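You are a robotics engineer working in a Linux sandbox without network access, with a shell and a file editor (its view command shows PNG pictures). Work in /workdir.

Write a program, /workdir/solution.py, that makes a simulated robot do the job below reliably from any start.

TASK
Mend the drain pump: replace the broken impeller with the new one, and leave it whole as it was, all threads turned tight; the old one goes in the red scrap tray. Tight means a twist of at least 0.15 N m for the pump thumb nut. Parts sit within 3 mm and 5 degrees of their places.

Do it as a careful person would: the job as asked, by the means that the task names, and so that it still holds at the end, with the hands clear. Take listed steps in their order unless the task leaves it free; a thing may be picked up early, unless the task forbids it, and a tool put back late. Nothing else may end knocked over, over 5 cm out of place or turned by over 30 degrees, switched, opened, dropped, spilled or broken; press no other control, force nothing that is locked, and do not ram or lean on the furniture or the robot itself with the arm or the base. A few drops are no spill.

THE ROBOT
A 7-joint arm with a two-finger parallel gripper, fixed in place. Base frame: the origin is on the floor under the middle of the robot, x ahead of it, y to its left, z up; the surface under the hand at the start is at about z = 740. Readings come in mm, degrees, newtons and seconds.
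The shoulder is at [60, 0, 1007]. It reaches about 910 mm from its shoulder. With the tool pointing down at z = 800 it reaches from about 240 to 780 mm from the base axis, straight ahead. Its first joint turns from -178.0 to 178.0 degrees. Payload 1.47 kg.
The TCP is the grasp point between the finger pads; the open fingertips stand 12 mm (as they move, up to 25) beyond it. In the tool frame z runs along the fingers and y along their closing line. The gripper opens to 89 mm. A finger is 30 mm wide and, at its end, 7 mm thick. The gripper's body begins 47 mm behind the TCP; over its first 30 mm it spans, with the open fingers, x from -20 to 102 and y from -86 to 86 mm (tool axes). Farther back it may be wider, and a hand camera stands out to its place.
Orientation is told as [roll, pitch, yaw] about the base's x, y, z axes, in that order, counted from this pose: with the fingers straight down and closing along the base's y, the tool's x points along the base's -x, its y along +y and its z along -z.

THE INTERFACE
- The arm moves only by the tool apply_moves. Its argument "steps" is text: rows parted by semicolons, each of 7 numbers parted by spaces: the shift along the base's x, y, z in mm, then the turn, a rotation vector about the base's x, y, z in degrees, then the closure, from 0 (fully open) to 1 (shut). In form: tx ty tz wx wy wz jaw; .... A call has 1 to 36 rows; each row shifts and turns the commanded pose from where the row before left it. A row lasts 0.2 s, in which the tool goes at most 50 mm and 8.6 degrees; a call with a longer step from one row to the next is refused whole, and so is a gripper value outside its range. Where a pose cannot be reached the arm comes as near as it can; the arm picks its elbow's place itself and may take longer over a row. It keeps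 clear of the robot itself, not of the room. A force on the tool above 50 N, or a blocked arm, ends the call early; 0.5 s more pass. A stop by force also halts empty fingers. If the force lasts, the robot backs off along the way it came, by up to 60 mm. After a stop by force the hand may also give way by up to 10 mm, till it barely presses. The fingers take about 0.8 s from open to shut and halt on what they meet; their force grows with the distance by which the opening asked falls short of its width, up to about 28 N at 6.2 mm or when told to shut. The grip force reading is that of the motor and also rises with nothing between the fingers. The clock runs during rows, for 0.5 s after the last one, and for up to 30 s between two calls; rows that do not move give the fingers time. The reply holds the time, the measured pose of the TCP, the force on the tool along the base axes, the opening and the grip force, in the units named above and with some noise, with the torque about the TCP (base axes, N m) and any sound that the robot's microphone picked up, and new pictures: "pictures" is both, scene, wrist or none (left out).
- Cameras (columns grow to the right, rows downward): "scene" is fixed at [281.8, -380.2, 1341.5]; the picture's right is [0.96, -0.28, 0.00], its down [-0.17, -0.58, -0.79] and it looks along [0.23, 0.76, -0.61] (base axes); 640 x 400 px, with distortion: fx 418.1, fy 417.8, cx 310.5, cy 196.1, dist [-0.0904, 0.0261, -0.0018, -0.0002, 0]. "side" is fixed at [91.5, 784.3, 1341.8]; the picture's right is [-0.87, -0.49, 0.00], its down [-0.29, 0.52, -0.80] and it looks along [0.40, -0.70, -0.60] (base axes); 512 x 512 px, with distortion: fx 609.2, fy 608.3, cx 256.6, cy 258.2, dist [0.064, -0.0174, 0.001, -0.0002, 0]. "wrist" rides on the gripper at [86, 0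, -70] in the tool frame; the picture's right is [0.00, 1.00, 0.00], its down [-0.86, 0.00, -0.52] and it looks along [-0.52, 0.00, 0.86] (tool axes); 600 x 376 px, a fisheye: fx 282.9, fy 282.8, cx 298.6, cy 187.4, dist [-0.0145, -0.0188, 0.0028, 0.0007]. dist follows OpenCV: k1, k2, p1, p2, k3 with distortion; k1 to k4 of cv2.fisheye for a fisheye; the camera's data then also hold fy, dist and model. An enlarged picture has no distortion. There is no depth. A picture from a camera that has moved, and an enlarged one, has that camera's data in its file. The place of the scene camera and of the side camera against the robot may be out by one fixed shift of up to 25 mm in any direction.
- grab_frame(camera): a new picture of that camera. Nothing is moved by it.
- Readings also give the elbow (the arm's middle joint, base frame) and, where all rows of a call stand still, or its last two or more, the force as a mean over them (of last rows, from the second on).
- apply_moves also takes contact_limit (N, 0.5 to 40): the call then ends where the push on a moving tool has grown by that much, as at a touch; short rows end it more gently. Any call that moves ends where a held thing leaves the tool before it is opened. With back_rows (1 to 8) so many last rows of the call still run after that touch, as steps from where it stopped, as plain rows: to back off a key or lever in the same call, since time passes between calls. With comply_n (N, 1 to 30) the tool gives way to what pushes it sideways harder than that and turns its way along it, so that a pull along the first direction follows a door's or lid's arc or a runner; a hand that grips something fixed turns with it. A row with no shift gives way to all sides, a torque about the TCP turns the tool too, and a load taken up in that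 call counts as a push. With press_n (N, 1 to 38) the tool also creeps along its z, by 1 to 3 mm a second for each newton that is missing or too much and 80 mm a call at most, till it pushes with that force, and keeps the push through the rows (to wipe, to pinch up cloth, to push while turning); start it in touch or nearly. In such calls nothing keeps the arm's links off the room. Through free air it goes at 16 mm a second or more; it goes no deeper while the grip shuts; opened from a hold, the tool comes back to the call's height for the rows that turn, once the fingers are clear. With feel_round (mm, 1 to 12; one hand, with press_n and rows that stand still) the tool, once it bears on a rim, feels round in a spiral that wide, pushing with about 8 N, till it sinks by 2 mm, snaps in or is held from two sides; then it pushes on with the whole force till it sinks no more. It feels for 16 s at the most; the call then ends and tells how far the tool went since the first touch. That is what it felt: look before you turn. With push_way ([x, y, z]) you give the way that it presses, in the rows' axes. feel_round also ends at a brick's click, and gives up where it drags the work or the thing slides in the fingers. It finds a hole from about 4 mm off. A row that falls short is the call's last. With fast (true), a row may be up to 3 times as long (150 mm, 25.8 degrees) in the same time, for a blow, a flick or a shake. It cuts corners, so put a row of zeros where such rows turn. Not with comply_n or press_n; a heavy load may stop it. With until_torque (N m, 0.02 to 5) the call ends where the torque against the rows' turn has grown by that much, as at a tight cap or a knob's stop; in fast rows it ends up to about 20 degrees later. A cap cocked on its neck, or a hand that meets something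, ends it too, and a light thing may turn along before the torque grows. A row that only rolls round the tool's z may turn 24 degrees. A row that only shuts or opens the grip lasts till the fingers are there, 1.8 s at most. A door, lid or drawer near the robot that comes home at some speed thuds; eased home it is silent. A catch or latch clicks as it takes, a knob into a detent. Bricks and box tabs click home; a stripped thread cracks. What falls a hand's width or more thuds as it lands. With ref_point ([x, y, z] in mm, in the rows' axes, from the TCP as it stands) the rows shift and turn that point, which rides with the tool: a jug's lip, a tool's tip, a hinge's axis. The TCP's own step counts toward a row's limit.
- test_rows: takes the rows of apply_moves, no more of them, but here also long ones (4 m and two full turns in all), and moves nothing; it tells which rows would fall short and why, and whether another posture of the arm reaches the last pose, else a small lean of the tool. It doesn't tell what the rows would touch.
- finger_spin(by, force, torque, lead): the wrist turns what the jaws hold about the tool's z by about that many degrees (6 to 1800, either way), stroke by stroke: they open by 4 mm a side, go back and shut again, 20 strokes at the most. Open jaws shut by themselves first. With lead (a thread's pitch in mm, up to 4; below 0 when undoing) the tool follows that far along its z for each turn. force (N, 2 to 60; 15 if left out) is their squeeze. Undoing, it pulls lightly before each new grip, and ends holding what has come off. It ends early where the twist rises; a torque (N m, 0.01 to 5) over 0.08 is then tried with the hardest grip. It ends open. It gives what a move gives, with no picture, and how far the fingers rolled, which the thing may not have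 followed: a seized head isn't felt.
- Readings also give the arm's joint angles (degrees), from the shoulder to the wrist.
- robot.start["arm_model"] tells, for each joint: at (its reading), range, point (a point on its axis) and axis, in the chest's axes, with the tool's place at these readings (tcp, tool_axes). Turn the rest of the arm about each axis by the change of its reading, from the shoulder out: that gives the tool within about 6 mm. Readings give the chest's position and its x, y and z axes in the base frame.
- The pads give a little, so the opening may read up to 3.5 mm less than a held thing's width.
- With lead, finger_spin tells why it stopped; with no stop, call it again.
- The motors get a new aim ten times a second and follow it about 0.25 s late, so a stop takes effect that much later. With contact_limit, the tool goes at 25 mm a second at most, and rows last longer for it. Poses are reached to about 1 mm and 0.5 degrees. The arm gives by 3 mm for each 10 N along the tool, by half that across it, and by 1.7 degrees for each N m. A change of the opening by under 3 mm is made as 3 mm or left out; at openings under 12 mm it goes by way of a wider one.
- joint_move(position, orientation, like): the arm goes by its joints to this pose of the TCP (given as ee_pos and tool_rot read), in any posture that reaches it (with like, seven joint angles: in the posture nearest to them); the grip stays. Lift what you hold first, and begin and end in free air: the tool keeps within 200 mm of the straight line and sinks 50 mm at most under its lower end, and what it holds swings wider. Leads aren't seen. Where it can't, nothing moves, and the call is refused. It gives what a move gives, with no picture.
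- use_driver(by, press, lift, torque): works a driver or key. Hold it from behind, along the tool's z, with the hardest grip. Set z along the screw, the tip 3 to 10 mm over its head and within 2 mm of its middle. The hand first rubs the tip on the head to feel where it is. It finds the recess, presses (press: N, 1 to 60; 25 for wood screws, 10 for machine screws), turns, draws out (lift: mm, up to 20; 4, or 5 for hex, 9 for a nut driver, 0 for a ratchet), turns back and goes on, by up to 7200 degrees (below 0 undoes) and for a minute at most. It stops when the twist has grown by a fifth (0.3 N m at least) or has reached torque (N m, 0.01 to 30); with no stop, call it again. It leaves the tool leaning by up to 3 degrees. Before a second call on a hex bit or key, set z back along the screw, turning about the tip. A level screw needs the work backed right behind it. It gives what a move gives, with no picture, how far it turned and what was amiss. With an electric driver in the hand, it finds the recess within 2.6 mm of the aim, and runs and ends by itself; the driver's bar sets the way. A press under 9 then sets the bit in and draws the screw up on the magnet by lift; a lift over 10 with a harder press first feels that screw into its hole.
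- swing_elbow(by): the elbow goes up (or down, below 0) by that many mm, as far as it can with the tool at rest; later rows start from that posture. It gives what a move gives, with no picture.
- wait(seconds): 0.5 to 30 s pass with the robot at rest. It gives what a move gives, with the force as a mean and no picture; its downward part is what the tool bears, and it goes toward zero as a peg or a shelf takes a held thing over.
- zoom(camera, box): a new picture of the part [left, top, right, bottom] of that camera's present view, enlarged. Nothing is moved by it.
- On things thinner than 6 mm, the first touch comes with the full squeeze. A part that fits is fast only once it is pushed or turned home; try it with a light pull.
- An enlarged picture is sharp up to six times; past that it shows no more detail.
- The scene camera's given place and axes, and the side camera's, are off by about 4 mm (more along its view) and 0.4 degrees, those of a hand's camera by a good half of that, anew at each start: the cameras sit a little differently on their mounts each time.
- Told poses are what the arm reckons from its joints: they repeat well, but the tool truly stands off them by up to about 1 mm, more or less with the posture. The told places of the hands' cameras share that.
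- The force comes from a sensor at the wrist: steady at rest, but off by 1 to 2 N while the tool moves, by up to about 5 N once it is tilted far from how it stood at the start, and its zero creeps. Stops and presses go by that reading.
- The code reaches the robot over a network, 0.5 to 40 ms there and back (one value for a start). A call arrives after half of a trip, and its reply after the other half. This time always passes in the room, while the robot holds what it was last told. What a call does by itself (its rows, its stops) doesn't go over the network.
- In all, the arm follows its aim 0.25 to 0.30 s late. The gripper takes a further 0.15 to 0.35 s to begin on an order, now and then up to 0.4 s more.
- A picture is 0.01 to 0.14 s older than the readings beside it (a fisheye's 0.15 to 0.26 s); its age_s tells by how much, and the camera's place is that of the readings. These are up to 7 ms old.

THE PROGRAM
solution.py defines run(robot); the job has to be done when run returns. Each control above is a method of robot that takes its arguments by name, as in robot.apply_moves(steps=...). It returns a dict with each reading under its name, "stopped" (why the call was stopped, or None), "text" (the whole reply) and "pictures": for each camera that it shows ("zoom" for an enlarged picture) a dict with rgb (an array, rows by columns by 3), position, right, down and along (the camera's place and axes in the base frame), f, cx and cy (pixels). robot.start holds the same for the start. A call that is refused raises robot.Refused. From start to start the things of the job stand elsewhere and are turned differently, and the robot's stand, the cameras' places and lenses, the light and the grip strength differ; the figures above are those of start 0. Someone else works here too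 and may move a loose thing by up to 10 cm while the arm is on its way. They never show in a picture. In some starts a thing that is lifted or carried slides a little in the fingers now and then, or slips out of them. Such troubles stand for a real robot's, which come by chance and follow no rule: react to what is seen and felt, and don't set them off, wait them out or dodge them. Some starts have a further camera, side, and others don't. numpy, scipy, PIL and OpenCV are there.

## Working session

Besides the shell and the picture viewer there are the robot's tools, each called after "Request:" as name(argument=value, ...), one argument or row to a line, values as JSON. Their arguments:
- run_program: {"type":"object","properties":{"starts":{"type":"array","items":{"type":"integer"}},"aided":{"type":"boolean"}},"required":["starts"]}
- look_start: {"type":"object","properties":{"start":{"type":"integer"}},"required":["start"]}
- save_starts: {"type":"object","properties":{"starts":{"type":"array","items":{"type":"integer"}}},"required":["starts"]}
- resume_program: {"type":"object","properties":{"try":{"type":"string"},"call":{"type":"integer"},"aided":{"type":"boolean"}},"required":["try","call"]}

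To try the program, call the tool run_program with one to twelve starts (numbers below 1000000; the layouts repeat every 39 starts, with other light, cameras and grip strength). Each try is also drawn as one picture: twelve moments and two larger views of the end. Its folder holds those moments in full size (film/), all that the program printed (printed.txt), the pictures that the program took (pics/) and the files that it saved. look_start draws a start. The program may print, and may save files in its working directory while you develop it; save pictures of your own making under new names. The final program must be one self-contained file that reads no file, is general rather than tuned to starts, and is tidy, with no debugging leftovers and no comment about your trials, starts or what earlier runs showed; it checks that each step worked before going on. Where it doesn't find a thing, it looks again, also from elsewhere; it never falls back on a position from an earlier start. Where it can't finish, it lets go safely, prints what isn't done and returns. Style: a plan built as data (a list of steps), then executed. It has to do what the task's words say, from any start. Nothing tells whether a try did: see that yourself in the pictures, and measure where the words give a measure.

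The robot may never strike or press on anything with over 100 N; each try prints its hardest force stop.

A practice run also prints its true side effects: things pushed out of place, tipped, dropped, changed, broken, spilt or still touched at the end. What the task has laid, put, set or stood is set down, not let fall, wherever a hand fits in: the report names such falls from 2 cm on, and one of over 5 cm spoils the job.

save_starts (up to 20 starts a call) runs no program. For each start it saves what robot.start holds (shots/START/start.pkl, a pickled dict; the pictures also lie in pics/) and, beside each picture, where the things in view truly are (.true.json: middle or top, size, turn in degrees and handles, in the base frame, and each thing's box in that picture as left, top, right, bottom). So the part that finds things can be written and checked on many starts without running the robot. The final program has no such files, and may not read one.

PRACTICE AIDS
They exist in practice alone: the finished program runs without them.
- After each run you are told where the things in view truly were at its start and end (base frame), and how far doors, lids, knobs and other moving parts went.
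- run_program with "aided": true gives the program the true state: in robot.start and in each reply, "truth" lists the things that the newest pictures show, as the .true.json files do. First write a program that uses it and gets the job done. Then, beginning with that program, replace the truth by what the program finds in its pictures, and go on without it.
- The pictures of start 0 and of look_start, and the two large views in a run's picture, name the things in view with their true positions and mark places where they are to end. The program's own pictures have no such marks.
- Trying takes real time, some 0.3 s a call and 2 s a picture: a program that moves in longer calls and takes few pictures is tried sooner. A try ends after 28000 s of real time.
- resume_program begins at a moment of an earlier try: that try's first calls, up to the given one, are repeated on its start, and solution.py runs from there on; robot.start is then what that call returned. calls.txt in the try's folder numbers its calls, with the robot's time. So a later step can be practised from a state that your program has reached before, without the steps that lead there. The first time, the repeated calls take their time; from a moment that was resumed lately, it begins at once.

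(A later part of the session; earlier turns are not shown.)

```bash
cd /workdir; cat > /tmp/a.py <<'E'
import pickle, json, glob, numpy as np
d=pickle.load(open('shots/0/start.pkl','rb'))
for k,v in d.items():
    if k=='pictures':
        for c,p in v.items(): print(c,{a:(b if a!='rgb' else b.shape) for a,b in p.items()})
    else: print(k,':',v)
for s in range(39):
    d=pickle.load(open(f'shots/{s}/start.pkl','rb'))
    th={}
    for f in glob.glob(f'shots/{s}/pics/*true.json'):
        for t in json.load(open(f))['things']:
            if 'centre' in t: th[(t['name'],tuple(t['centre']))]=t
    print('=====',s,d['ee_pos'],d['tool_rot'],list(d['pictures']), d['pictures']['scene']['position'], d['chest position'] if 'chest position' in d else '')
    for k,t in th.items(): print('   ',t['name'],t['centre'],t['size'],t['yaw'],t['foot_top_z'])
E
python3 /tmp/a.py
```

```text
stopped : None
text : time: 0.0
ee_pos: [429.7, 317.1, 1044.6]
tool_rot: [-0.1, 0.0, -0.1]
contact_force: [0.1, 0.0, 0.0]
wrist_torque: [0.0, 0.01, 0.0]
opening: 88.8
finger_force: 0.1
joint angles: [38.7, 1.5, 2.0, 102.4, -0.1, 76.2, -139.3]
elbow: [105.9, 39.1, 1299.1]
chest position: [-0.1, -0.0, 1006.8]
chest axes: [[1.0, 0.0, 0.0], [0.0, 1.0, 0.0], [0.0, 0.0, 1.0]]
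time : 0.0
ee_pos : [429.7, 317.1, 1044.6]
tool_rot : [-0.1, 0.0, -0.1]
contact_force : [0.1, 0.0, 0.0]
wrist_torque : [0.0, 0.01, 0.0]
opening : 88.8
finger_force : 0.1
joint angles : [38.7, 1.5, 2.0, 102.4, -0.1, 76.2, -139.3]
elbow : [105.9, 39.1, 1299.1]
chest position : [-0.1, -0.0, 1006.8]
chest axes : [[1.0, 0.0, 0.0], [0.0, 1.0, 0.0], [0.0, 0.0, 1.0]]
scene {'position': array([ 281.8, -380.2, 1341.5]), 'right': array([ 0.9588, -0.2841,  0.    ]), 'down': array([-0.1727, -0.5827, -0.7941]), 'along': array([ 0.2256,  0.7614, -0.6078]), 'f': 418.1, 'cx': 310.5, 'cy': 196.1, 'fy': 417.8, 'dist': array([-0.0904,  0.0261, -0.0018, -0.0002,  0.    ]), 'model': 'radial', 'age_s': 0.05, 'rgb': (400, 640, 3)}
wrist {'position': array([ 343.4,  317.2, 1114.4]), 'right': array([ 1.6e-03,  1.0e+00, -7.0e-04]), 'down': array([ 0.8566, -0.0009,  0.516 ]), 'along': array([ 0.516 , -0.0014, -0.8566]), 'f': 282.9, 'cx': 298.6, 'cy': 187.4, 'fy': 282.8, 'dist': array([-0.0145, -0.0188,  0.0028,  0.0007]), 'model': 'fisheye', 'age_s': 0.179, 'rgb': (376, 600, 3)}
side {'position': array([  91.5,  784.3, 1341.8]), 'right': array([-0.8698, -0.4934,  0.    ]), 'down': array([-0.2946,  0.5192, -0.8023]), 'along': array([ 0.3959, -0.6978, -0.5969]), 'f': 609.2, 'cx': 256.6, 'cy': 258.2, 'fy': 608.3, 'dist': array([ 0.064 , -0.0174,  0.001 , -0.0002,  0.    ]), 'model': 'radial', 'age_s': 0.039, 'rgb': (512, 512, 3)}
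arm_model : {'at': [38.7, 1.49, 1.96, 102.4, -0.08, 76.16, -139.27], 'range': [[-175.0, 175.0], [-116.0, 118.0], [-175.0, 175.0], [-3.0, 181.0], [-175.0, 175.0], [-95.0, 178.0], [-175.0, 175.0]], 'point': [[60.0, 0.0, 0.0], [60.0, 0.0, 0.0], [65.9, 4.8, 292.9], [105.8, 39.0, 291.5], [372.1, 267.7, 284.5], [372.1, 267.7, 284.5], [429.7, 317.2, 187.4]], 'axis': [[0.0, 0.0, 1.0], [-0.6253, 0.7804, 0.0], [0.0203, 0.0163, 0.9997], [-0.6515, 0.7586, 0.0009], [0.7363, 0.6326, -0.2401], [-0.6518, 0.7584, -0.0005], [-0.0004, -0.001, -1.0]], 'slides': [False, False, False, False, False, False, False], 'tcp': [429.6, 317.0, 37.7], 'tool_axes': [[-1.0, 0.001, 0.0004], [0.001, 1.0, -0.001], [-0.0004, -0.001, -1.0]]}
===== 0 [429.7, 317.1, 1044.6] [-0.1, 0.0, -0.1] ['scene', 'wrist', 'side'] [ 281.8 -380.2 1341.5] [-0.1, -0.0, 1006.8]
    pump motor [523.0, 233.0, 797.0] [170.0, 110.0, 115.0] -46.0 [740.0, 855.0]
    pump housing [514.0, 224.0, 818.0] [118.0, 83.0, 32.0] -46.0 [802.0, 834.0]
    pump cover [523.0, 233.0, 851.0] [120.0, 58.0, 34.0] -46.0 [834.0, 868.0]
    new impeller [449.0, 479.0, 755.0] [40.0, 40.0, 23.0] 124.0 [744.0, 767.0]
    pump thumb nut [488.0, 269.0, 850.0] [24.0, 24.0, 21.0] -46.0 [840.0, 861.0]
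    pump thumb nut [558.0, 197.0, 850.0] [24.0, 24.0, 21.0] -46.0 [840.0, 861.0]
    parts tray [435.0, 483.0, 747.0] [240.0, 240.0, 14.0] -86.0 [740.0, 754.0]
    leaflet [737.0, 191.0, 873.0] [420.0, 193.0, 265.0] -89.0 [740.0, 1005.0]
    red scrap tray [466.0, 45.0, 747.0] [130.0, 130.0, 14.0] -84.0 [740.0, 754.0]
===== 1 [378.1, 376.6, 1086.1] [-0.1, 0.0, 0.0] ['scene', 'wrist', 'side'] [ 388.2  800.3 1502. ] [-0.0, -0.1, 1007.0]
    pump motor [590.0, 324.0, 797.0] [170.0, 110.0, 115.0] -86.0 [740.0, 855.0]
    pump housing [578.0, 323.0, 818.0] [118.0, 83.0, 32.0] -86.0 [802.0, 834.0]
    pump cover [590.0, 324.0, 851.0] [120.0, 58.0, 34.0] -86.0 [834.0, 868.0]
    new impeller [627.0, 560.0, 755.0] [40.0, 40.0, 23.0] 49.0 [744.0, 767.0]
    pump thumb nut [586.0, 374.0, 850.0] [24.0, 24.0, 21.0] -86.0 [840.0, 861.0]
    pump thumb nut [594.0, 274.0, 850.0] [24.0, 24.0, 21.0] -86.0 [840.0, 861.0]
===== 2 [456.2, -78.4, 1045.1] [0.1, -0.1, 0.0] ['scene', 'wrist', 'side'] [ 230.6  994.3 1881.5] [0.2, -0.2, 1007.2]
    pump motor [527.0, 365.0, 797.0] [170.0, 110.0, 115.0] -139.0 [740.0, 855.0]
    pump housing [519.0, 375.0, 818.0] [118.0, 83.0, 32.0] -139.0 [802.0, 834.0]
    pump cover [527.0, 366.0, 851.0] [120.0, 58.0, 34.0] -139.0 [834.0, 868.0]
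    new impeller [600.0, 654.0, 755.0] [40.0, 40.0, 23.0] -34.0 [744.0, 767.0]
    pump thumb nut [565.0, 399.0, 850.0] [24.0, 24.0, 21.0] -139.0 [840.0, 861.0]
    pump thumb nut [490.0, 332.0, 850.0] [24.0, 24.0, 21.0] -139.0 [840.0, 861.0]
    red scrap tray [543.0, 133.0, 747.0] [130.0, 130.0, 14.0] -112.0 [740.0, 754.0]
===== 3 [387.1, -57.0, 1072.4] [0.0, 0.0, 0.1] ['scene', 'wrist', 'side'] [ 205.7  825.  1446.2] [-0.0, 0.1, 1006.9]
    pump motor [579.0, 344.0, 797.0] [170.0, 110.0, 115.0] -113.0 [740.0, 855.0]
    pump housing [568.0, 349.0, 818.0] [118.0, 83.0, 32.0] -113.0 [802.0, 834.0]
    pump cover [579.0, 344.0, 851.0] [120.0, 58.0, 34.0] -113.0 [834.0, 868.0]
    new impeller [625.0, 594.0, 755.0] [40.0, 40.0, 23.0] 8.0 [744.0, 767.0]
    pump thumb nut [599.0, 390.0, 850.0] [24.0, 24.0, 21.0] -113.0 [840.0, 861.0]
    pump thumb nut [560.0, 298.0, 850.0] [24.0, 24.0, 21.0] -113.0 [840.0, 861.0]
    red scrap tray [580.0, 135.0, 747.0] [130.0, 130.0, 14.0] -57.0 [740.0, 754.0]
===== 4 [382.1, 86.7, 1086.2] [0.0, 0.0, 0.0] ['scene', 'wrist', 'side'] [ -31.1  890.2 1811.5] [-0.0, 0.0, 1006.9]
    pump motor [479.0, 298.0, 797.0] [170.0, 110.0, 115.0] -61.0 [740.0, 855.0]
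    pump housing [468.0, 292.0, 818.0] [118.0, 83.0, 32.0] -61.0 [802.0, 834.0]
    pump cover [479.0, 298.0, 851.0] [120.0, 58.0, 34.0] -61.0 [834.0, 868.0]
    new impeller [448.0, 605.0, 755.0] [40.0, 40.0, 23.0] -43.0 [744.0, 767.0]
    pump thumb nut [455.0, 341.0, 850.0] [24.0, 24.0, 21.0] -61.0 [840.0, 861.0]
    pump thumb nut [503.0, 254.0, 850.0] [24.0, 24.0, 21.0] -61.0 [840.0, 861.0]
    red scrap tray [535.0, 90.0, 747.0] [130.0, 130.0, 14.0] -86.0 [740.0, 754.0]
===== 5 [378.2, 102.4, 1124.3] [0.0, -0.1, 0.0] ['scene', 'wrist', 'side'] [ 281.2  819.3 1486.7] [0.1, 0.1, 1006.9]
    pump motor [457.0, 288.0, 797.0] [170.0, 110.0, 115.0] -53.0 [740.0, 855.0]
    pump housing [447.0, 280.0, 818.0] [118.0, 83.0, 32.0] -53.0 [802.0, 834.0]
    pump cover [457.0, 288.0, 851.0] [120.0, 58.0, 34.0] -53.0 [834.0, 868.0]
    new impeller [404.0, 552.0, 755.0] [40.0, 40.0, 23.0] 143.0 [744.0, 767.0]
    pump thumb nut [427.0, 328.0, 850.0] [24.0, 24.0, 21.0] -53.0 [840.0, 861.0]
    pump thumb nut [487.0, 248.0, 850.0] [24.0, 24.0, 21.0] -53.0 [840.0, 861.0]
    red scrap tray [459.0, 86.0, 747.0] [130.0, 130.0, 14.0] -106.0 [740.0, 754.0]
===== 6 [464.6, -131.4, 1078.9] [0.0, 0.0, 0.0] ['scene', 'wrist', 'side'] [ 207.5 1004.4 1752.3] [0.1, -0.0, 1007.0]
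    pump motor [577.0, 274.0, 797.0] [170.0, 110.0, 115.0] -77.0 [740.0, 855.0]
    pump housing [565.0, 271.0, 818.0] [118.0, 83.0, 32.0] -77.0 [802.0, 834.0]
    pump cover [577.0, 274.0, 851.0] [120.0, 58.0, 34.0] -77.0 [834.0, 868.0]
    new impeller [678.0, 549.0, 755.0] [40.0, 40.0, 23.0] 79.0 [744.0, 767.0]
    pump thumb nut [566.0, 323.0, 850.0] [24.0, 24.0, 21.0] -77.0 [840.0, 861.0]
    pump thumb nut [588.0, 225.0, 850.0] [24.0, 24.0, 21.0] -77.0 [840.0, 861.0]
    red scrap tray [683.0, 72.0, 747.0] [130.0, 130.0, 14.0] -63.0 [740.0, 754.0]
===== 7 [456.8, 276.4, 1014.4] [0.0, 0.0, 0.0] ['scene', 'wrist', 'side'] [ 207.9  788.  1444.2] [0.2, 0.1, 1007.0]
    pump motor [403.0, 213.0, 797.0] [170.0, 110.0, 115.0] -82.0 [740.0, 855.0]
    pump housing [391.0, 211.0, 818.0] [118.0, 83.0, 32.0] -82.0 [802.0, 834.0]
    pump cover [403.0, 213.0, 851.0] [120.0, 58.0, 34.0] -82.0 [834.0, 868.0]
    new impeller [447.0, 496.0, 755.0] [40.0, 40.0, 23.0] 160.0 [744.0, 767.0]
    pump thumb nut [396.0, 263.0, 850.0] [24.0, 24.0, 21.0] -82.0 [840.0, 861.0]
    pump thumb nut [410.0, 163.0, 850.0] [24.0, 24.0, 21.0] -82.0 [840.0, 861.0]
    leaflet [750.0, 281.0, 873.0] [420.0, 193.0, 265.0] -88.0 [740.0, 1005.0]
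    red scrap tray [428.0, 27.0, 747.0] [130.0, 130.0, 14.0] -78.0 [740.0, 754.0]
    parts tray [460.0, 531.0, 747.0] [240.0, 240.0, 14.0] -82.0 [740.0, 754.0]
===== 8 [390.2, -34.5, 1063.7] [0.0, 0.0, 0.0] ['scene', 'wrist', 'side'] [ 332.9 -170.7 1567.8] [-0.1, -0.1, 1007.0]
    pump motor [692.0, 249.0, 797.0] [170.0, 110.0, 115.0] -110.0 [740.0, 855.0]
    pump housing [681.0, 253.0, 818.0] [118.0, 83.0, 32.0] -110.0 [802.0, 834.0]
    pump cover [692.0, 249.0, 851.0] [120.0, 58.0, 34.0] -110.0 [834.0, 868.0]
    new impeller [677.0, 563.0, 755.0] [40.0, 40.0, 23.0] -112.0 [744.0, 767.0]
    pump thumb nut [709.0, 296.0, 850.0] [24.0, 24.0, 21.0] -110.0 [840.0, 861.0]
    pump thumb nut [675.0, 202.0, 850.0] [24.0, 24.0, 21.0] -110.0 [840.0, 861.0]
    red scrap tray [658.0, 28.0, 747.0] [130.0, 130.0, 14.0] -77.0 [740.0, 754.0]
===== 9 [380.9, 90.4, 1101.2] [-0.1, 0.0, -0.1] ['scene', 'wrist', 'side'] [ 122.7  917.2 1723.6] [-0.1, 0.2, 1007.1]
    pump motor [644.0, 199.0, 797.0] [170.0, 110.0, 115.0] -124.0 [740.0, 855.0]
    pump housing [634.0, 206.0, 818.0] [118.0, 83.0, 32.0] -124.0 [802.0, 834.0]
    pump cover [644.0, 199.0, 851.0] [120.0, 58.0, 34.0] -124.0 [834.0, 868.0]
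    new impeller [645.0, 493.0, 755.0] [40.0, 40.0, 23.0] 96.0 [744.0, 767.0]
    pump thumb nut [672.0, 240.0, 850.0] [24.0, 24.0, 21.0] -124.0 [840.0, 861.0]
    pump thumb nut [616.0, 158.0, 850.0] [24.0, 24.0, 21.0] -124.0 [840.0, 861.0]
    red scrap tray [555.0, -1.0, 747.0] [130.0, 130.0, 14.0] -105.0 [740.0, 754.0]
===== 10 [326.4, 380.1, 1031.5] [0.0, -0.1, 0.0] ['scene', 'wrist', 'side'] [ 279.9  802.1 1410.5] [0.2, -0.0, 1007.0]
    pump motor [635.0, 304.0, 797.0] [170.0, 110.0, 115.0] -93.0 [740.0, 855.0]
    pump housing [622.0, 304.0, 818.0] [118.0, 83.0, 32.0] -93.0 [802.0, 834.0]
    pump cover [634.0, 304.0, 851.0] [120.0, 58.0, 34.0] -93.0 [834.0, 868.0]
    new impeller [607.0, 519.0, 755.0] [40.0, 40.0, 23.0] -135.0 [744.0, 767.0]
    pump thumb nut [637.0, 353.0, 850.0] [24.0, 24.0, 21.0] -93.0 [840.0, 861.0]
    pump thumb nut [632.0, 254.0, 850.0] [24.0, 24.0, 21.0] -93.0 [840.0, 861.0]
===== 11 [349.7, 373.7, 1068.6] [0.0, 0.0, 0.0] ['scene', 'wrist', 'side'] [ 241.   786.7 1483.3] [-0.0, -0.2, 1007.1]
    pump motor [577.0, 273.0, 797.0] [170.0, 110.0, 115.0] -78.0 [740.0, 855.0]
    pump housing [565.0, 270.0, 818.0] [118.0, 83.0, 32.0] -78.0 [802.0, 834.0]
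    pump cover [577.0, 273.0, 851.0] [120.0, 58.0, 34.0] -78.0 [834.0, 868.0]
    new impeller [586.0, 570.0, 755.0] [40.0, 40.0, 23.0] 31.0 [744.0, 767.0]
    pump thumb nut [566.0, 321.0, 850.0] [24.0, 24.0, 21.0] -78.0 [840.0, 861.0]
    pump thumb nut [588.0, 224.0, 850.0] [24.0, 24.0, 21.0] -78.0 [840.0, 861.0]
    parts tray [513.0, 562.0, 747.0] [240.0, 240.0, 14.0] -82.0 [740.0, 754.0]
===== 12 [174.7, 317.3, 1063.8] [-0.1, 0.1, 0.0] ['scene', 'wrist', 'side'] [ 289.6  816.4 1566.5] [0.0, 0.1, 1006.9]
    pump motor [584.0, 290.0, 797.0] [170.0, 110.0, 115.0] -90.0 [740.0, 855.0]
    pump housing [572.0, 290.0, 818.0] [118.0, 83.0, 32.0] -90.0 [802.0, 834.0]
    pump cover [584.0, 290.0, 851.0] [120.0, 58.0, 34.0] -90.0 [834.0, 868.0]
    new impeller [557.0, 569.0, 755.0] [40.0, 40.0, 23.0] 135.0 [744.0, 767.0]
    pump thumb nut [585.0, 340.0, 850.0] [24.0, 24.0, 21.0] -90.0 [840.0, 861.0]
    pump thumb nut [584.0, 240.0, 850.0] [24.0, 24.0, 21.0] -90.0 [840.0, 861.0]
===== 13 [375.6, 239.6, 1117.0] [0.0, 0.0, 0.0] ['scene', 'wrist', 'side'] [ 415.2  841.3 1379.2] [-0.2, 0.2, 1007.2]
    pump motor [618.0, 232.0, 797.0] [170.0, 110.0, 115.0] -92.0 [740.0, 855.0]
    pump housing [605.0, 232.0, 818.0] [118.0, 83.0, 32.0] -92.0 [802.0, 834.0]
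    pump cover [618.0, 232.0, 851.0] [120.0, 58.0, 34.0] -92.0 [834.0, 868.0]
    new impeller [631.0, 479.0, 755.0] [40.0, 40.0, 23.0] -172.0 [744.0, 767.0]
    pump thumb nut [619.0, 282.0, 850.0] [24.0, 24.0, 21.0] -92.0 [840.0, 861.0]
    pump thumb nut [616.0, 182.0, 850.0] [24.0, 24.0, 21.0] -92.0 [840.0, 861.0]
===== 14 [421.6, 26.1, 1072.1] [0.1, 0.0, 0.2] ['scene', 'wrist', 'side'] [ 299.7  728.9 1545. ] [0.1, -0.1, 1007.1]
    pump motor [579.0, 272.0, 797.0] [170.0, 110.0, 115.0] -91.0 [740.0, 855.0]
    pump housing [567.0, 273.0, 818.0] [118.0, 83.0, 32.0] -91.0 [802.0, 834.0]
    pump cover [579.0, 272.0, 851.0] [120.0, 58.0, 34.0] -91.0 [834.0, 868.0]
    new impeller [670.0, 564.0, 755.0] [40.0, 40.0, 23.0] -106.0 [744.0, 767.0]
    pump thumb nut [580.0, 322.0, 850.0] [24.0, 24.0, 21.0] -91.0 [840.0, 861.0]
    pump thumb nut [578.0, 222.0, 850.0] [24.0, 24.0, 21.0] -91.0 [840.0, 861.0]
    red scrap tray [623.0, 87.0, 747.0] [130.0, 130.0, 14.0] -79.0 [740.0, 754.0]
===== 15 [478.0, -84.8, 1052.3] [0.0, 0.0, 0.0] ['scene', 'wrist', 'side'] [  28.4  882.9 1679.6] [0.2, -0.1, 1007.0]
    pump motor [599.0, 228.0, 797.0] [170.0, 110.0, 115.0] -92.0 [740.0, 855.0]
    pump housing [586.0, 228.0, 818.0] [118.0, 83.0, 32.0] -92.0 [802.0, 834.0]
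    pump cover [599.0, 228.0, 851.0] [120.0, 58.0, 34.0] -92.0 [834.0, 868.0]
    new impeller [610.0, 481.0, 755.0] [40.0, 40.0, 23.0] 26.0 [744.0, 767.0]
    pump thumb nut [601.0, 278.0, 850.0] [24.0, 24.0, 21.0] -92.0 [840.0, 861.0]
    pump thumb nut [597.0, 178.0, 850.0] [24.0, 24.0, 21.0] -92.0 [840.0, 861.0]
    red scrap tray [621.0, 25.0, 747.0] [130.0, 130.0, 14.0] -67.0 [740.0, 754.0]
===== 16 [133.1, 365.6, 1017.0] [0.0, 0.0, -0.1] ['scene', 'wrist', 'side'] [ 214.  -217.6 1534.9] [-0.1, -0.0, 1007.1]
    pump motor [448.0, 302.0, 797.0] [170.0, 110.0, 115.0] -100.0 [740.0, 855.0]
    pump housing [436.0, 304.0, 818.0] [118.0, 83.0, 32.0] -100.0 [802.0, 834.0]
    pump cover [448.0, 302.0, 851.0] [120.0, 58.0, 34.0] -100.0 [834.0, 868.0]
    new impeller [568.0, 584.0, 755.0] [40.0, 40.0, 23.0] 146.0 [744.0, 767.0]
    pump thumb nut [457.0, 352.0, 850.0] [24.0, 24.0, 21.0] -100.0 [840.0, 861.0]
    pump thumb nut [440.0, 253.0, 850.0] [24.0, 24.0, 21.0] -100.0 [840.0, 861.0]
===== 17 [417.7, 199.3, 1022.0] [0.0, 0.0, 0.1] ['scene', 'wrist', 'side'] [ 179.8 -332.7 1448.7] [-0.0, 0.1, 1007.1]
    pump motor [521.0, 213.0, 797.0] [170.0, 110.0, 115.0] -81.0 [740.0, 855.0]
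    pump housing [509.0, 211.0, 818.0] [118.0, 83.0, 32.0] -81.0 [802.0, 834.0]
    pump cover [521.0, 213.0, 851.0] [120.0, 58.0, 34.0] -81.0 [834.0, 868.0]
    new impeller [464.0, 411.0, 755.0] [40.0, 40.0, 23.0] 94.0 [744.0, 767.0]
    pump thumb nut [513.0, 263.0, 850.0] [24.0, 24.0, 21.0] -81.0 [840.0, 861.0]
    pump thumb nut [529.0, 164.0, 850.0] [24.0, 24.0, 21.0] -81.0 [840.0, 861.0]
    red scrap tray [437.0, 8.0, 747.0] [130.0, 130.0, 14.0] -115.0 [740.0, 754.0]
    leaflet [753.0, 142.0, 873.0] [420.0, 193.0, 265.0] -90.0 [740.0, 1005.0]
    parts tray [466.0, 466.0, 747.0] [240.0, 240.0, 14.0] -100.0 [740.0, 754.0]
===== 18 [391.8, -15.9, 1113.4] [0.1, 0.0, -0.1] ['scene', 'wrist', 'side'] [-170.3  554.5 1439.7] [-0.0, 0.1, 1007.0]
    pump motor [476.0, 276.0, 797.0] [170.0, 110.0, 115.0] -86.0 [740.0, 855.0]
    pump housing [463.0, 275.0, 818.0] [118.0, 83.0, 32.0] -86.0 [802.0, 834.0]
    pump cover [476.0, 276.0, 851.0] [120.0, 58.0, 34.0] -86.0 [834.0, 868.0]
    new impeller [492.0, 575.0, 755.0] [40.0, 40.0, 23.0] 99.0 [744.0, 767.0]
    pump thumb nut [472.0, 326.0, 850.0] [24.0, 24.0, 21.0] -86.0 [840.0, 861.0]
    pump thumb nut [479.0, 226.0, 850.0] [24.0, 24.0, 21.0] -86.0 [840.0, 861.0]
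    red scrap tray [406.0, 75.0, 747.0] [130.0, 130.0, 14.0] -105.0 [740.0, 754.0]
===== 19 [412.2, 210.9, 1059.7] [0.0, 0.0, 0.0] ['scene', 'wrist', 'side'] [ 194.8  685.  1569.4] [-0.2, 0.2, 1006.8]
    pump motor [455.0, 294.0, 797.0] [170.0, 110.0, 115.0] -110.0 [740.0, 855.0]
    pump housing [444.0, 298.0, 818.0] [118.0, 83.0, 32.0] -110.0 [802.0, 834.0]
    pump cover [455.0, 294.0, 851.0] [120.0, 58.0, 34.0] -110.0 [834.0, 868.0]
    new impeller [411.0, 535.0, 755.0] [40.0, 40.0, 23.0] -39.0 [744.0, 767.0]
    pump thumb nut [473.0, 341.0, 850.0] [24.0, 24.0, 21.0] -110.0 [840.0, 861.0]
    pump thumb nut [438.0, 247.0, 850.0] [24.0, 24.0, 21.0] -110.0 [840.0, 861.0]
    red scrap tray [444.0, 102.0, 747.0] [130.0, 130.0, 14.0] -87.0 [740.0, 754.0]
    leaflet [750.0, 346.0, 873.0] [420.0, 193.0, 265.0] -98.0 [740.0, 1005.0]
===== 20 [388.2, -55.7, 1051.2] [0.2, -0.1, 0.1] ['scene', 'wrist', 'side'] [  84.1  730.7 1393.3] [-0.1, 0.2, 1007.1]
    pump motor [431.0, 232.0, 797.0] [170.0, 110.0, 115.0] -54.0 [740.0, 855.0]
    pump housing [420.0, 224.0, 818.0] [118.0, 83.0, 32.0] -54.0 [802.0, 834.0]
    pump cover [431.0, 232.0, 851.0] [120.0, 58.0, 34.0] -54.0 [834.0, 868.0]
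    new impeller [539.0, 446.0, 755.0] [40.0, 40.0, 23.0] -155.0 [744.0, 767.0]
    pump thumb nut [401.0, 272.0, 850.0] [24.0, 24.0, 21.0] -54.0 [840.0, 861.0]
    pump thumb nut [460.0, 191.0, 850.0] [24.0, 24.0, 21.0] -54.0 [840.0, 861.0]
    red scrap tray [519.0, 40.0, 747.0] [130.0, 130.0, 14.0] -91.0 [740.0, 754.0]
===== 21 [371.3, 130.6, 1060.6] [0.0, -0.1, 0.1] ['scene', 'wrist', 'side'] [ 163.7  665.7 1527.4] [0.0, -0.2, 1007.2]
    pump motor [621.0, 338.0, 797.0] [170.0, 110.0, 115.0] -128.0 [740.0, 855.0]
    pump housing [612.0, 346.0, 818.0] [118.0, 83.0, 32.0] -128.0 [802.0, 834.0]
    pump cover [621.0, 338.0, 851.0] [120.0, 58.0, 34.0] -128.0 [834.0, 868.0]
    new impeller [588.0, 528.0, 755.0] [40.0, 40.0, 23.0] -146.0 [744.0, 767.0]
    pump thumb nut [652.0, 378.0, 850.0] [24.0, 24.0, 21.0] -128.0 [840.0, 861.0]
    pump thumb nut [590.0, 299.0, 850.0] [24.0, 24.0, 21.0] -128.0 [840.0, 861.0]
    red scrap tray [560.0, 133.0, 747.0] [130.0, 130.0, 14.0] -72.0 [740.0, 754.0]
===== 22 [252.3, 341.7, 1060.9] [0.0, 0.0, 0.0] ['scene', 'wrist', 'side'] [ 192.3  -41.4 1558.3] [0.1, 0.1, 1006.9]
    pump motor [662.0, 304.0, 797.0] [170.0, 110.0, 115.0] -49.0 [740.0, 855.0]
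    pump housing [653.0, 296.0, 818.0] [118.0, 83.0, 32.0] -49.0 [802.0, 834.0]
    pump cover [662.0, 304.0, 851.0] [120.0, 58.0, 34.0] -49.0 [834.0, 868.0]
    new impeller [555.0, 531.0, 755.0] [40.0, 40.0, 23.0] 47.0 [744.0, 767.0]
    pump thumb nut [630.0, 342.0, 850.0] [24.0, 24.0, 21.0] -49.0 [840.0, 861.0]
    pump thumb nut [695.0, 266.0, 850.0] [24.0, 24.0, 21.0] -49.0 [840.0, 861.0]
===== 23 [465.4, 261.5, 1122.2] [0.0, 0.1, 0.0] ['scene', 'wrist', 'side'] [ 285.5  798.2 1549.8] [0.1, -0.0, 1007.1]
    pump motor [555.0, 337.0, 797.0] [170.0, 110.0, 115.0] -123.0 [740.0, 855.0]
    pump housing [545.0, 343.0, 818.0] [118.0, 83.0, 32.0] -123.0 [802.0, 834.0]
    pump cover [555.0, 337.0, 851.0] [120.0, 58.0, 34.0] -123.0 [834.0, 868.0]
    new impeller [602.0, 643.0, 755.0] [40.0, 40.0, 23.0] -131.0 [744.0, 767.0]
    pump thumb nut [582.0, 379.0, 850.0] [24.0, 24.0, 21.0] -123.0 [840.0, 861.0]
    pump thumb nut [528.0, 295.0, 850.0] [24.0, 24.0, 21.0] -123.0 [840.0, 861.0]
    red scrap tray [590.0, 129.0, 747.0] [130.0, 130.0, 14.0] -64.0 [740.0, 754.0]
===== 24 [380.8, 90.2, 1124.3] [0.0, 0.0, 0.0] ['scene', 'wrist', 'side'] [ 174.9  628.4 1525.4] [-0.1, 0.0, 1007.1]
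    pump motor [505.0, 293.0, 797.0] [170.0, 110.0, 115.0] -116.0 [740.0, 855.0]
    pump housing [494.0, 299.0, 818.0] [118.0, 83.0, 32.0] -116.0 [802.0, 834.0]
    pump cover [505.0, 293.0, 851.0] [120.0, 58.0, 34.0] -116.0 [834.0, 868.0]
    new impeller [601.0, 497.0, 755.0] [40.0, 40.0, 23.0] 73.0 [744.0, 767.0]
    pump thumb nut [527.0, 338.0, 850.0] [24.0, 24.0, 21.0] -116.0 [840.0, 861.0]
    pump thumb nut [483.0, 248.0, 850.0] [24.0, 24.0, 21.0] -116.0 [840.0, 861.0]
    red scrap tray [573.0, 92.0, 747.0] [130.0, 130.0, 14.0] -97.0 [740.0, 754.0]
===== 25 [182.2, 483.1, 1025.9] [0.0, 0.0, 0.1] ['scene', 'wrist', 'side'] [ 473.6  967.5 1347.9] [-0.0, 0.1, 1006.9]
    pump motor [528.0, 306.0, 797.0] [170.0, 110.0, 115.0] -106.0 [740.0, 855.0]
    pump housing [516.0, 310.0, 818.0] [118.0, 83.0, 32.0] -106.0 [802.0, 834.0]
    pump cover [528.0, 306.0, 851.0] [120.0, 58.0, 34.0] -106.0 [834.0, 868.0]
    new impeller [563.0, 558.0, 755.0] [40.0, 40.0, 23.0] -27.0 [744.0, 767.0]
    pump thumb nut [542.0, 354.0, 850.0] [24.0, 24.0, 21.0] -106.0 [840.0, 861.0]
    pump thumb nut [515.0, 258.0, 850.0] [24.0, 24.0, 21.0] -106.0 [840.0, 861.0]
    parts tray [483.0, 578.0, 747.0] [240.0, 240.0, 14.0] -85.0 [740.0, 754.0]
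===== 26 [419.3, 330.9, 1014.8] [-0.1, -0.1, 0.1] ['scene', 'wrist', 'side'] [ 284.5  843.5 1457.5] [0.0, -0.1, 1007.0]
    pump motor [602.0, 284.0, 797.0] [170.0, 110.0, 115.0] -85.0 [740.0, 855.0]
    pump housing [590.0, 283.0, 818.0] [118.0, 83.0, 32.0] -85.0 [802.0, 834.0]
    pump cover [602.0, 284.0, 851.0] [120.0, 58.0, 34.0] -85.0 [834.0, 868.0]
    new impeller [597.0, 585.0, 755.0] [40.0, 40.0, 23.0] 4.0 [744.0, 767.0]
    pump thumb nut [598.0, 334.0, 850.0] [24.0, 24.0, 21.0] -85.0 [840.0, 861.0]
    pump thumb nut [607.0, 234.0, 850.0] [24.0, 24.0, 21.0] -85.0 [840.0, 861.0]
    red scrap tray [553.0, 89.0, 747.0] [130.0, 130.0, 14.0] -105.0 [740.0, 754.0]
    parts tray [592.0, 599.0, 747.0] [240.0, 240.0, 14.0] -88.0 [740.0, 754.0]
===== 27 [163.1, 378.8, 1102.3] [0.0, 0.0, 0.0] ['scene', 'wrist', 'side'] [ 439.9 -365.5 1378.2] [-0.1, -0.1, 1006.9]
    pump motor [545.0, 355.0, 797.0] [170.0, 110.0, 115.0] -66.0 [740.0, 855.0]
    pump housing [533.0, 349.0, 818.0] [118.0, 83.0, 32.0] -66.0 [802.0, 834.0]
    pump cover [545.0, 355.0, 851.0] [120.0, 58.0, 34.0] -66.0 [834.0, 868.0]
    new impeller [609.0, 564.0, 755.0] [40.0, 40.0, 23.0] 92.0 [744.0, 767.0]
    pump thumb nut [524.0, 400.0, 850.0] [24.0, 24.0, 21.0] -66.0 [840.0, 861.0]
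    pump thumb nut [565.0, 309.0, 850.0] [24.0, 24.0, 21.0] -66.0 [840.0, 861.0]
===== 28 [443.5, 265.3, 1048.7] [0.0, 0.0, 0.0] ['scene', 'wrist', 'side'] [ 301.5  958.4 1826.7] [0.1, -0.0, 1007.0]
    pump motor [548.0, 279.0, 797.0] [170.0, 110.0, 115.0] -75.0 [740.0, 855.0]
    pump housing [535.0, 276.0, 818.0] [118.0, 83.0, 32.0] -75.0 [802.0, 834.0]
    pump cover [548.0, 279.0, 851.0] [120.0, 58.0, 34.0] -75.0 [834.0, 868.0]
    new impeller [614.0, 556.0, 755.0] [40.0, 40.0, 23.0] -12.0 [744.0, 767.0]
    pump thumb nut [534.0, 328.0, 850.0] [24.0, 24.0, 21.0] -75.0 [840.0, 861.0]
    pump thumb nut [561.0, 231.0, 850.0] [24.0, 24.0, 21.0] -75.0 [840.0, 861.0]
    red scrap tray [559.0, 75.0, 747.0] [130.0, 130.0, 14.0] -76.0 [740.0, 754.0]
===== 29 [123.9, 363.9, 1041.7] [-0.1, 0.0, -0.1] ['scene', 'wrist', 'side'] [ 311.2  980.6 1518.3] [-0.2, -0.1, 1007.0]
    pump motor [548.0, 381.0, 797.0] [170.0, 110.0, 115.0] -125.0 [740.0, 855.0]
    pump housing [538.0, 388.0, 818.0] [118.0, 83.0, 32.0] -125.0 [802.0, 834.0]
    pump cover [548.0, 381.0, 851.0] [120.0, 58.0, 34.0] -125.0 [834.0, 868.0]
    new impeller [626.0, 612.0, 755.0] [40.0, 40.0, 23.0] 56.0 [744.0, 767.0]
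    pump thumb nut [577.0, 422.0, 850.0] [24.0, 24.0, 21.0] -125.0 [840.0, 861.0]
    pump thumb nut [519.0, 340.0, 850.0] [24.0, 24.0, 21.0] -125.0 [840.0, 861.0]
===== 30 [459.2, -86.4, 1081.2] [0.0, -0.1, 0.0] ['scene', 'wrist', 'side'] [ 324.4  695.9 1614.2] [-0.1, 0.1, 1006.9]
    pump motor [546.0, 295.0, 797.0] [170.0, 110.0, 115.0] -60.0 [740.0, 855.0]
    pump housing [536.0, 288.0, 818.0] [118.0, 83.0, 32.0] -60.0 [802.0, 834.0]
    pump cover [546.0, 295.0, 851.0] [120.0, 58.0, 34.0] -60.0 [834.0, 868.0]
    new impeller [655.0, 565.0, 755.0] [40.0, 40.0, 23.0] -6.0 [744.0, 767.0]
    pump thumb nut [521.0, 338.0, 850.0] [24.0, 24.0, 21.0] -60.0 [840.0, 861.0]
    pump thumb nut [572.0, 252.0, 850.0] [24.0, 24.0, 21.0] -60.0 [840.0, 861.0]
    red scrap tray [629.0, 108.0, 747.0] [130.0, 130.0, 14.0] -85.0 [740.0, 754.0]
===== 31 [385.3, 76.8, 1056.5] [-0.1, 0.0, 0.0] ['scene', 'wrist', 'side'] [ 113.2 1022.3 1805.8] [0.2, -0.1, 1006.9]
    pump motor [532.0, 390.0, 797.0] [170.0, 110.0, 115.0] -68.0 [740.0, 855.0]
    pump housing [520.0, 385.0, 818.0] [118.0, 83.0, 32.0] -68.0 [802.0, 834.0]
    pump cover [532.0, 390.0, 851.0] [120.0, 58.0, 34.0] -68.0 [834.0, 868.0]
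    new impeller [577.0, 687.0, 755.0] [40.0, 40.0, 23.0] 117.0 [744.0, 767.0]
    pump thumb nut [514.0, 436.0, 850.0] [24.0, 24.0, 21.0] -68.0 [840.0, 861.0]
    pump thumb nut [551.0, 343.0, 850.0] [24.0, 24.0, 21.0] -68.0 [840.0, 861.0]
    red scrap tray [582.0, 168.0, 747.0] [130.0, 130.0, 14.0] -106.0 [740.0, 754.0]
===== 32 [429.0, -172.6, 1021.7] [0.0, 0.1, -0.1] ['scene', 'wrist', 'side'] [ 251.8  827.5 1394. ] [0.1, -0.1, 1006.9]
    pump motor [493.0, 247.0, 797.0] [170.0, 110.0, 115.0] -124.0 [740.0, 855.0]
    pump housing [483.0, 254.0, 818.0] [118.0, 83.0, 32.0] -124.0 [802.0, 834.0]
    pump cover [493.0, 247.0, 851.0] [120.0, 58.0, 34.0] -124.0 [834.0, 868.0]
    new impeller [597.0, 505.0, 755.0] [40.0, 40.0, 23.0] 93.0 [744.0, 767.0]
    pump thumb nut [521.0, 288.0, 850.0] [24.0, 24.0, 21.0] -124.0 [840.0, 861.0]
    pump thumb nut [465.0, 205.0, 850.0] [24.0, 24.0, 21.0] -124.0 [840.0, 861.0]
    red scrap tray [543.0, 42.0, 747.0] [130.0, 130.0, 14.0] -75.0 [740.0, 754.0]
===== 33 [332.9, 417.7, 1121.6] [0.0, 0.0, -0.1] ['scene', 'wrist', 'side'] [  98.9  832.2 1388.4] [-0.1, -0.0, 1007.0]
    pump motor [546.0, 324.0, 797.0] [170.0, 110.0, 115.0] -95.0 [740.0, 855.0]
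    pump housing [533.0, 325.0, 818.0] [118.0, 83.0, 32.0] -95.0 [802.0, 834.0]
    pump cover [546.0, 324.0, 851.0] [120.0, 58.0, 34.0] -95.0 [834.0, 868.0]
    new impeller [419.0, 507.0, 755.0] [40.0, 40.0, 23.0] 11.0 [744.0, 767.0]
    pump thumb nut [551.0, 374.0, 850.0] [24.0, 24.0, 21.0] -95.0 [840.0, 861.0]
    pump thumb nut [541.0, 274.0, 850.0] [24.0, 24.0, 21.0] -95.0 [840.0, 861.0]
    parts tray [411.0, 577.0, 747.0] [240.0, 240.0, 14.0] -90.0 [740.0, 754.0]
===== 34 [451.4, -100.1, 1049.2] [0.1, 0.1, -0.1] ['scene', 'wrist', 'side'] [-138.8  957.1 1658.1] [0.1, -0.2, 1007.1]
    pump motor [530.0, 348.0, 797.0] [170.0, 110.0, 115.0] -55.0 [740.0, 855.0]
    pump housing [520.0, 340.0, 818.0] [118.0, 83.0, 32.0] -55.0 [802.0, 834.0]
    pump cover [530.0, 348.0, 851.0] [120.0, 58.0, 34.0] -55.0 [834.0, 868.0]
    new impeller [642.0, 592.0, 755.0] [40.0, 40.0, 23.0] 71.0 [744.0, 767.0]
    pump thumb nut [502.0, 388.0, 850.0] [24.0, 24.0, 21.0] -55.0 [840.0, 861.0]
    pump thumb nut [559.0, 307.0, 850.0] [24.0, 24.0, 21.0] -55.0 [840.0, 861.0]
    red scrap tray [632.0, 124.0, 747.0] [130.0, 130.0, 14.0] -75.0 [740.0, 754.0]
===== 35 [463.8, 87.3, 1070.2] [0.0, 0.0, 0.0] ['scene', 'wrist', 'side'] [ 178.9  740.7 1483.5] [0.2, -0.1, 1007.0]
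    pump motor [493.0, 255.0, 797.0] [170.0, 110.0, 115.0] -62.0 [740.0, 855.0]
    pump housing [482.0, 249.0, 818.0] [118.0, 83.0, 32.0] -62.0 [802.0, 834.0]
    pump cover [493.0, 255.0, 851.0] [120.0, 58.0, 34.0] -62.0 [834.0, 868.0]
    new impeller [632.0, 515.0, 755.0] [40.0, 40.0, 23.0] 8.0 [744.0, 767.0]
    pump thumb nut [469.0, 299.0, 850.0] [24.0, 24.0, 21.0] -62.0 [840.0, 861.0]
    pump thumb nut [516.0, 211.0, 850.0] [24.0, 24.0, 21.0] -62.0 [840.0, 861.0]
    red scrap tray [621.0, 22.0, 747.0] [130.0, 130.0, 14.0] -83.0 [740.0, 754.0]
===== 36 [186.1, 318.6, 1020.5] [0.0, 0.0, -0.1] ['scene', 'wrist', 'side'] [ 397.4 -407.5 1465.5] [0.2, 0.1, 1007.0]
    pump motor [615.0, 212.0, 797.0] [170.0, 110.0, 115.0] -88.0 [740.0, 855.0]
    pump housing [603.0, 212.0, 818.0] [118.0, 83.0, 32.0] -88.0 [802.0, 834.0]
    pump cover [615.0, 212.0, 851.0] [120.0, 58.0, 34.0] -88.0 [834.0, 868.0]
    new impeller [593.0, 520.0, 755.0] [40.0, 40.0, 23.0] 135.0 [744.0, 767.0]
    pump thumb nut [613.0, 262.0, 850.0] [24.0, 24.0, 21.0] -88.0 [840.0, 861.0]
    pump thumb nut [617.0, 162.0, 850.0] [24.0, 24.0, 21.0] -88.0 [840.0, 861.0]
===== 37 [384.1, 372.1, 1083.3] [0.1, -0.1, -0.1] ['scene', 'wrist', 'side'] [ 364.7  867.7 1440.8] [0.1, -0.2, 1007.0]
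    pump motor [511.0, 317.0, 797.0] [170.0, 110.0, 115.0] -90.0 [740.0, 855.0]
    pump housing [499.0, 317.0, 818.0] [118.0, 83.0, 32.0] -90.0 [802.0, 834.0]
    pump cover [511.0, 317.0, 851.0] [120.0, 58.0, 34.0] -90.0 [834.0, 868.0]
    new impeller [556.0, 542.0, 755.0] [40.0, 40.0, 23.0] -148.0 [744.0, 767.0]
    pump thumb nut [511.0, 367.0, 850.0] [24.0, 24.0, 21.0] -90.0 [840.0, 861.0]
    pump thumb nut [511.0, 267.0, 850.0] [24.0, 24.0, 21.0] -90.0 [840.0, 861.0]
    red scrap tray [518.0, 145.0, 747.0] [130.0, 130.0, 14.0] -87.0 [740.0, 754.0]
===== 38 [338.0, 398.7, 1085.6] [0.0, 0.0, 0.0] ['scene', 'wrist', 'side'] [ 137.2 -334.3 1359.5] [-0.0, -0.1, 1007.0]
    pump motor [401.0, 273.0, 797.0] [170.0, 110.0, 115.0] -81.0 [740.0, 855.0]
    pump housing [389.0, 271.0, 818.0] [118.0, 83.0, 32.0] -81.0 [802.0, 834.0]
    pump cover [401.0, 273.0, 851.0] [120.0, 58.0, 34.0] -81.0 [834.0, 868.0]
    new impeller [456.0, 518.0, 755.0] [40.0, 40.0, 23.0] 175.0 [744.0, 767.0]
    pump thumb nut [393.0, 323.0, 850.0] [24.0, 24.0, 21.0] -81.0 [840.0, 861.0]
    pump thumb nut [410.0, 224.0, 850.0] [24.0, 24.0, 21.0] -81.0 [840.0, 861.0]
    parts tray [478.0, 538.0, 747.0] [240.0, 240.0, 14.0] -104.0 [740.0, 754.0]
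```

```bash
cd /workdir; mkdir -p view; cat > /tmp/m.py <<'E'
import pickle, numpy as np, cv2
for cam in ['scene','wrist']:
  for k in range(0,39,12):
    ims=[]
    for s in range(k,min(k+12,39)):
        d=pickle.load(open(f'shots/{s}/start.pkl','rb'))
        im=d['pictures'][cam]['rgb'][:,:,::-1]
        im=cv2.resize(im,(560,350)).copy()
        cv2.putText(im,str(s),(5,25),0,0.9,(0,255,255),2)
        ims.append(im)
    while len(ims)%3: ims.append(np.zeros_like(ims[0]))
    cv2.imwrite(f'view/{cam}_{k}.jpg',np.vstack([np.hstack(ims[i:i+3]) for i in range(0,len(ims),3)]),[1,90])
for s in range(39):
    d=pickle.load(open(f'shots/{s}/start.pkl','rb'))
    print(s,[(c,p['rgb'].shape,p['f'],p['model']) for c,p in d['pictures'].items()], d['opening'], d['joint angles'])
E
python3 /tmp/m.py
```

```text
0 [('scene', (400, 640, 3), 418.1, 'radial'), ('wrist', (376, 600, 3), 282.9, 'fisheye'), ('side', (512, 512, 3), 609.2, 'radial')] 88.8 [38.7, 1.5, 2.0, 102.4, -0.1, 76.2, -139.3]
1 [('scene', (400, 640, 3), 469.6, 'radial'), ('wrist', (376, 600, 3), 282.9, 'fisheye'), ('side', (512, 512, 3), 573.2, 'radial')] 88.8 [49.3, 3.1, 0.6, 93.8, -0.1, 83.2, -130.2]
2 [('scene', (400, 640, 3), 506.0, 'radial'), ('wrist', (376, 600, 3), 282.9, 'fisheye'), ('side', (512, 512, 3), 650.3, 'radial')] 88.9 [-40.0, -16.3, 25.1, 119.2, 7.2, 75.7, 162.4]
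3 [('scene', (400, 640, 3), 506.0, 'radial'), ('wrist', (376, 600, 3), 282.9, 'fisheye'), ('side', (512, 512, 3), 677.4, 'radial')] 88.9 [63.0, -51.0, -45.7, 123.7, -34.0, 95.9, -153.8]
4 [('scene', (400, 640, 3), 506.0, 'radial'), ('wrist', (376, 600, 3), 282.9, 'fisheye'), ('side', (512, 512, 3), 669.9, 'radial')] 88.7 [67.3, -37.8, -36.2, 122.7, -21.2, 89.3, -142.5]
5 [('scene', (400, 640, 3), 426.8, 'radial'), ('wrist', (376, 600, 3), 282.9, 'fisheye'), ('side', (512, 512, 3), 630.1, 'radial')] 88.8 [71.5, -36.0, -35.4, 115.4, -20.0, 94.9, -140.2]
6 [('scene', (400, 640, 3), 506.0, 'radial'), ('wrist', (376, 600, 3), 282.9, 'fisheye'), ('side', (512, 512, 3), 479.7, 'radial')] 88.8 [-51.9, -12.2, 30.0, 109.6, 6.2, 81.0, 156.7]
7 [('scene', (400, 640, 3), 463.2, 'radial'), ('wrist', (376, 600, 3), 282.9, 'fisheye'), ('side', (512, 512, 3), 592.0, 'radial')] 88.8 [30.5, 1.2, 4.5, 107.7, -0.1, 71.1, -145.0]
8 [('scene', (400, 640, 3), 455.1, 'radial'), ('wrist', (376, 600, 3), 282.9, 'fisheye'), ('side', (512, 512, 3), 576.7, 'radial')] 88.8 [66.2, -51.2, -46.1, 125.2, -34.3, 94.7, -149.9]
9 [('scene', (400, 640, 3), 506.0, 'radial'), ('wrist', (376, 600, 3), 282.9, 'fisheye'), ('side', (512, 512, 3), 542.5, 'radial')] 88.9 [80.8, -43.3, -41.5, 119.1, -27.2, 95.5, -134.7]
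10 [('scene', (400, 640, 3), 486.0, 'radial'), ('wrist', (376, 600, 3), 282.9, 'fisheye'), ('side', (512, 512, 3), 586.3, 'radial')] 88.7 [54.1, -2.9, 0.8, 109.6, 0.0, 73.3, -125.1]
11 [('scene', (400, 640, 3), 479.2, 'radial'), ('wrist', (376, 600, 3), 282.9, 'fisheye'), ('side', (512, 512, 3), 596.2, 'radial')] 88.9 [49.9, -1.3, 2.3, 101.7, 0.0, 79.6, -127.8]
12 [('scene', (400, 640, 3), 486.4, 'radial'), ('wrist', (376, 600, 3), 282.9, 'fisheye'), ('side', (512, 512, 3), 454.0, 'radial')] 88.8 [66.8, -27.5, 2.6, 127.1, 1.3, 80.6, -111.1]
13 [('scene', (400, 640, 3), 467.3, 'radial'), ('wrist', (376, 600, 3), 282.9, 'fisheye'), ('side', (512, 512, 3), 602.7, 'radial')] 88.7 [46.7, -15.3, -7.9, 108.0, -2.1, 87.2, -140.8]
14 [('scene', (400, 640, 3), 502.7, 'radial'), ('wrist', (376, 600, 3), 282.9, 'fisheye'), ('side', (512, 512, 3), 569.4, 'radial')] 88.9 [79.3, -45.6, -50.3, 119.4, -33.4, 92.9, -143.1]
15 [('scene', (400, 640, 3), 506.0, 'radial'), ('wrist', (376, 600, 3), 282.9, 'fisheye'), ('side', (512, 512, 3), 554.2, 'radial')] 88.9 [-47.1, -12.3, 32.1, 113.9, 6.7, 76.7, 162.8]
16 [('scene', (400, 640, 3), 453.1, 'radial'), ('wrist', (376, 600, 3), 282.9, 'fisheye'), ('side', (512, 512, 3), 571.0, 'radial')] 88.9 [78.3, -20.3, 0.4, 128.9, 0.1, 71.3, -101.3]
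17 [('scene', (400, 640, 3), 412.3, 'radial'), ('wrist', (376, 600, 3), 282.9, 'fisheye'), ('side', (512, 512, 3), 565.9, 'radial')] 88.8 [64.7, -15.8, -31.7, 121.6, -8.7, 72.0, -143.4]
18 [('scene', (400, 640, 3), 506.0, 'radial'), ('wrist', (376, 600, 3), 282.9, 'fisheye'), ('side', (512, 512, 3), 677.4, 'radial')] 88.9 [80.1, -54.8, -44.9, 115.4, -36.8, 106.0, -141.4]
19 [('scene', (400, 640, 3), 506.0, 'radial'), ('wrist', (376, 600, 3), 282.9, 'fisheye'), ('side', (512, 512, 3), 677.4, 'radial')] 88.8 [54.0, -14.4, -20.2, 115.7, -5.1, 77.9, -144.6]
20 [('scene', (400, 640, 3), 506.0, 'radial'), ('wrist', (376, 600, 3), 282.9, 'fisheye'), ('side', (512, 512, 3), 677.4, 'radial')] 88.8 [62.8, -52.3, -47.1, 127.2, -35.4, 93.2, -153.1]
21 [('scene', (400, 640, 3), 506.0, 'radial'), ('wrist', (376, 600, 3), 282.9, 'fisheye'), ('side', (512, 512, 3), 677.4, 'radial')] 88.8 [61.3, -32.7, -28.9, 127.2, -15.4, 82.3, -141.7]
22 [('scene', (400, 640, 3), 506.0, 'radial'), ('wrist', (376, 600, 3), 282.9, 'fisheye'), ('side', (512, 512, 3), 583.3, 'radial')] 88.8 [60.9, -16.9, -0.2, 118.9, -0.1, 78.1, -119.3]
23 [('scene', (400, 640, 3), 470.6, 'radial'), ('wrist', (376, 600, 3), 282.9, 'fisheye'), ('side', (512, 512, 3), 677.4, 'radial')] 88.8 [24.3, 2.1, 8.7, 89.0, -0.2, 89.0, -147.0]
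24 [('scene', (400, 640, 3), 506.0, 'radial'), ('wrist', (376, 600, 3), 282.9, 'fisheye'), ('side', (512, 512, 3), 677.4, 'radial')] 88.8 [70.6, -36.7, -36.0, 115.5, -20.7, 95.3, -141.6]
25 [('scene', (400, 640, 3), 444.2, 'radial'), ('wrist', (376, 600, 3), 282.9, 'fisheye'), ('side', (512, 512, 3), 677.4, 'radial')] 88.7 [75.6, 3.8, 0.2, 102.7, -0.1, 73.5, -104.2]
26 [('scene', (400, 640, 3), 468.9, 'radial'), ('wrist', (376, 600, 3), 282.9, 'fisheye'), ('side', (512, 512, 3), 538.8, 'radial')] 88.8 [40.3, 2.0, 2.4, 106.7, -0.2, 71.3, -137.3]
27 [('scene', (400, 640, 3), 437.7, 'radial'), ('wrist', (376, 600, 3), 282.9, 'fisheye'), ('side', (512, 512, 3), 677.4, 'radial')] 88.9 [74.5, -16.2, 0.3, 111.4, 0.1, 84.8, -105.3]
28 [('scene', (400, 640, 3), 506.0, 'radial'), ('wrist', (376, 600, 3), 282.9, 'fisheye'), ('side', (512, 512, 3), 677.4, 'radial')] 89.0 [34.2, -2.6, 0.5, 106.4, 0.0, 76.2, -145.3]
29 [('scene', (400, 640, 3), 506.0, 'radial'), ('wrist', (376, 600, 3), 282.9, 'fisheye'), ('side', (512, 512, 3), 446.7, 'radial')] 88.9 [79.5, -21.2, 0.5, 125.7, 0.2, 75.7, -100.1]
30 [('scene', (400, 640, 3), 506.0, 'radial'), ('wrist', (376, 600, 3), 282.9, 'fisheye'), ('side', (512, 512, 3), 618.1, 'radial')] 88.7 [-39.7, -15.1, 23.7, 112.5, 6.0, 81.4, 162.3]
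31 [('scene', (400, 640, 3), 506.0, 'radial'), ('wrist', (376, 600, 3), 282.9, 'fisheye'), ('side', (512, 512, 3), 529.5, 'radial')] 88.8 [67.7, -39.7, -39.0, 127.6, -23.8, 85.6, -142.3]
32 [('scene', (400, 640, 3), 492.4, 'radial'), ('wrist', (376, 600, 3), 282.9, 'fisheye'), ('side', (512, 512, 3), 677.4, 'radial')] 88.8 [-43.2, -14.1, 16.3, 122.0, 4.1, 71.7, 151.4]
33 [('scene', (400, 640, 3), 496.8, 'radial'), ('wrist', (376, 600, 3), 282.9, 'fisheye'), ('side', (512, 512, 3), 557.1, 'radial')] 88.9 [56.7, 5.4, 0.2, 85.0, 0.0, 89.6, -123.1]
34 [('scene', (400, 640, 3), 506.0, 'radial'), ('wrist', (376, 600, 3), 282.9, 'fisheye'), ('side', (512, 512, 3), 476.0, 'radial')] 88.8 [-42.0, -16.1, 24.1, 118.4, 6.8, 76.5, 159.7]
35 [('scene', (400, 640, 3), 506.0, 'radial'), ('wrist', (376, 600, 3), 282.9, 'fisheye'), ('side', (512, 512, 3), 677.4, 'radial')] 88.9 [90.1, -33.2, -59.3, 111.9, -28.1, 87.0, -142.9]
36 [('scene', (400, 640, 3), 409.4, 'radial'), ('wrist', (376, 600, 3), 282.9, 'fisheye'), ('side', (512, 512, 3), 599.8, 'radial')] 88.7 [66.0, -26.5, 2.0, 133.4, 0.9, 73.2, -112.4]
37 [('scene', (400, 640, 3), 483.5, 'radial'), ('wrist', (376, 600, 3), 282.9, 'fisheye'), ('side', (512, 512, 3), 510.5, 'radial')] 88.8 [48.6, 2.9, 0.3, 94.4, 0.0, 82.5, -131.0]
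38 [('scene', (400, 640, 3), 426.3, 'radial'), ('wrist', (376, 600, 3), 282.9, 'fisheye'), ('side', (512, 512, 3), 677.4, 'radial')] 88.8 [52.9, 1.6, 2.3, 95.6, -0.1, 82.8, -124.9]
```

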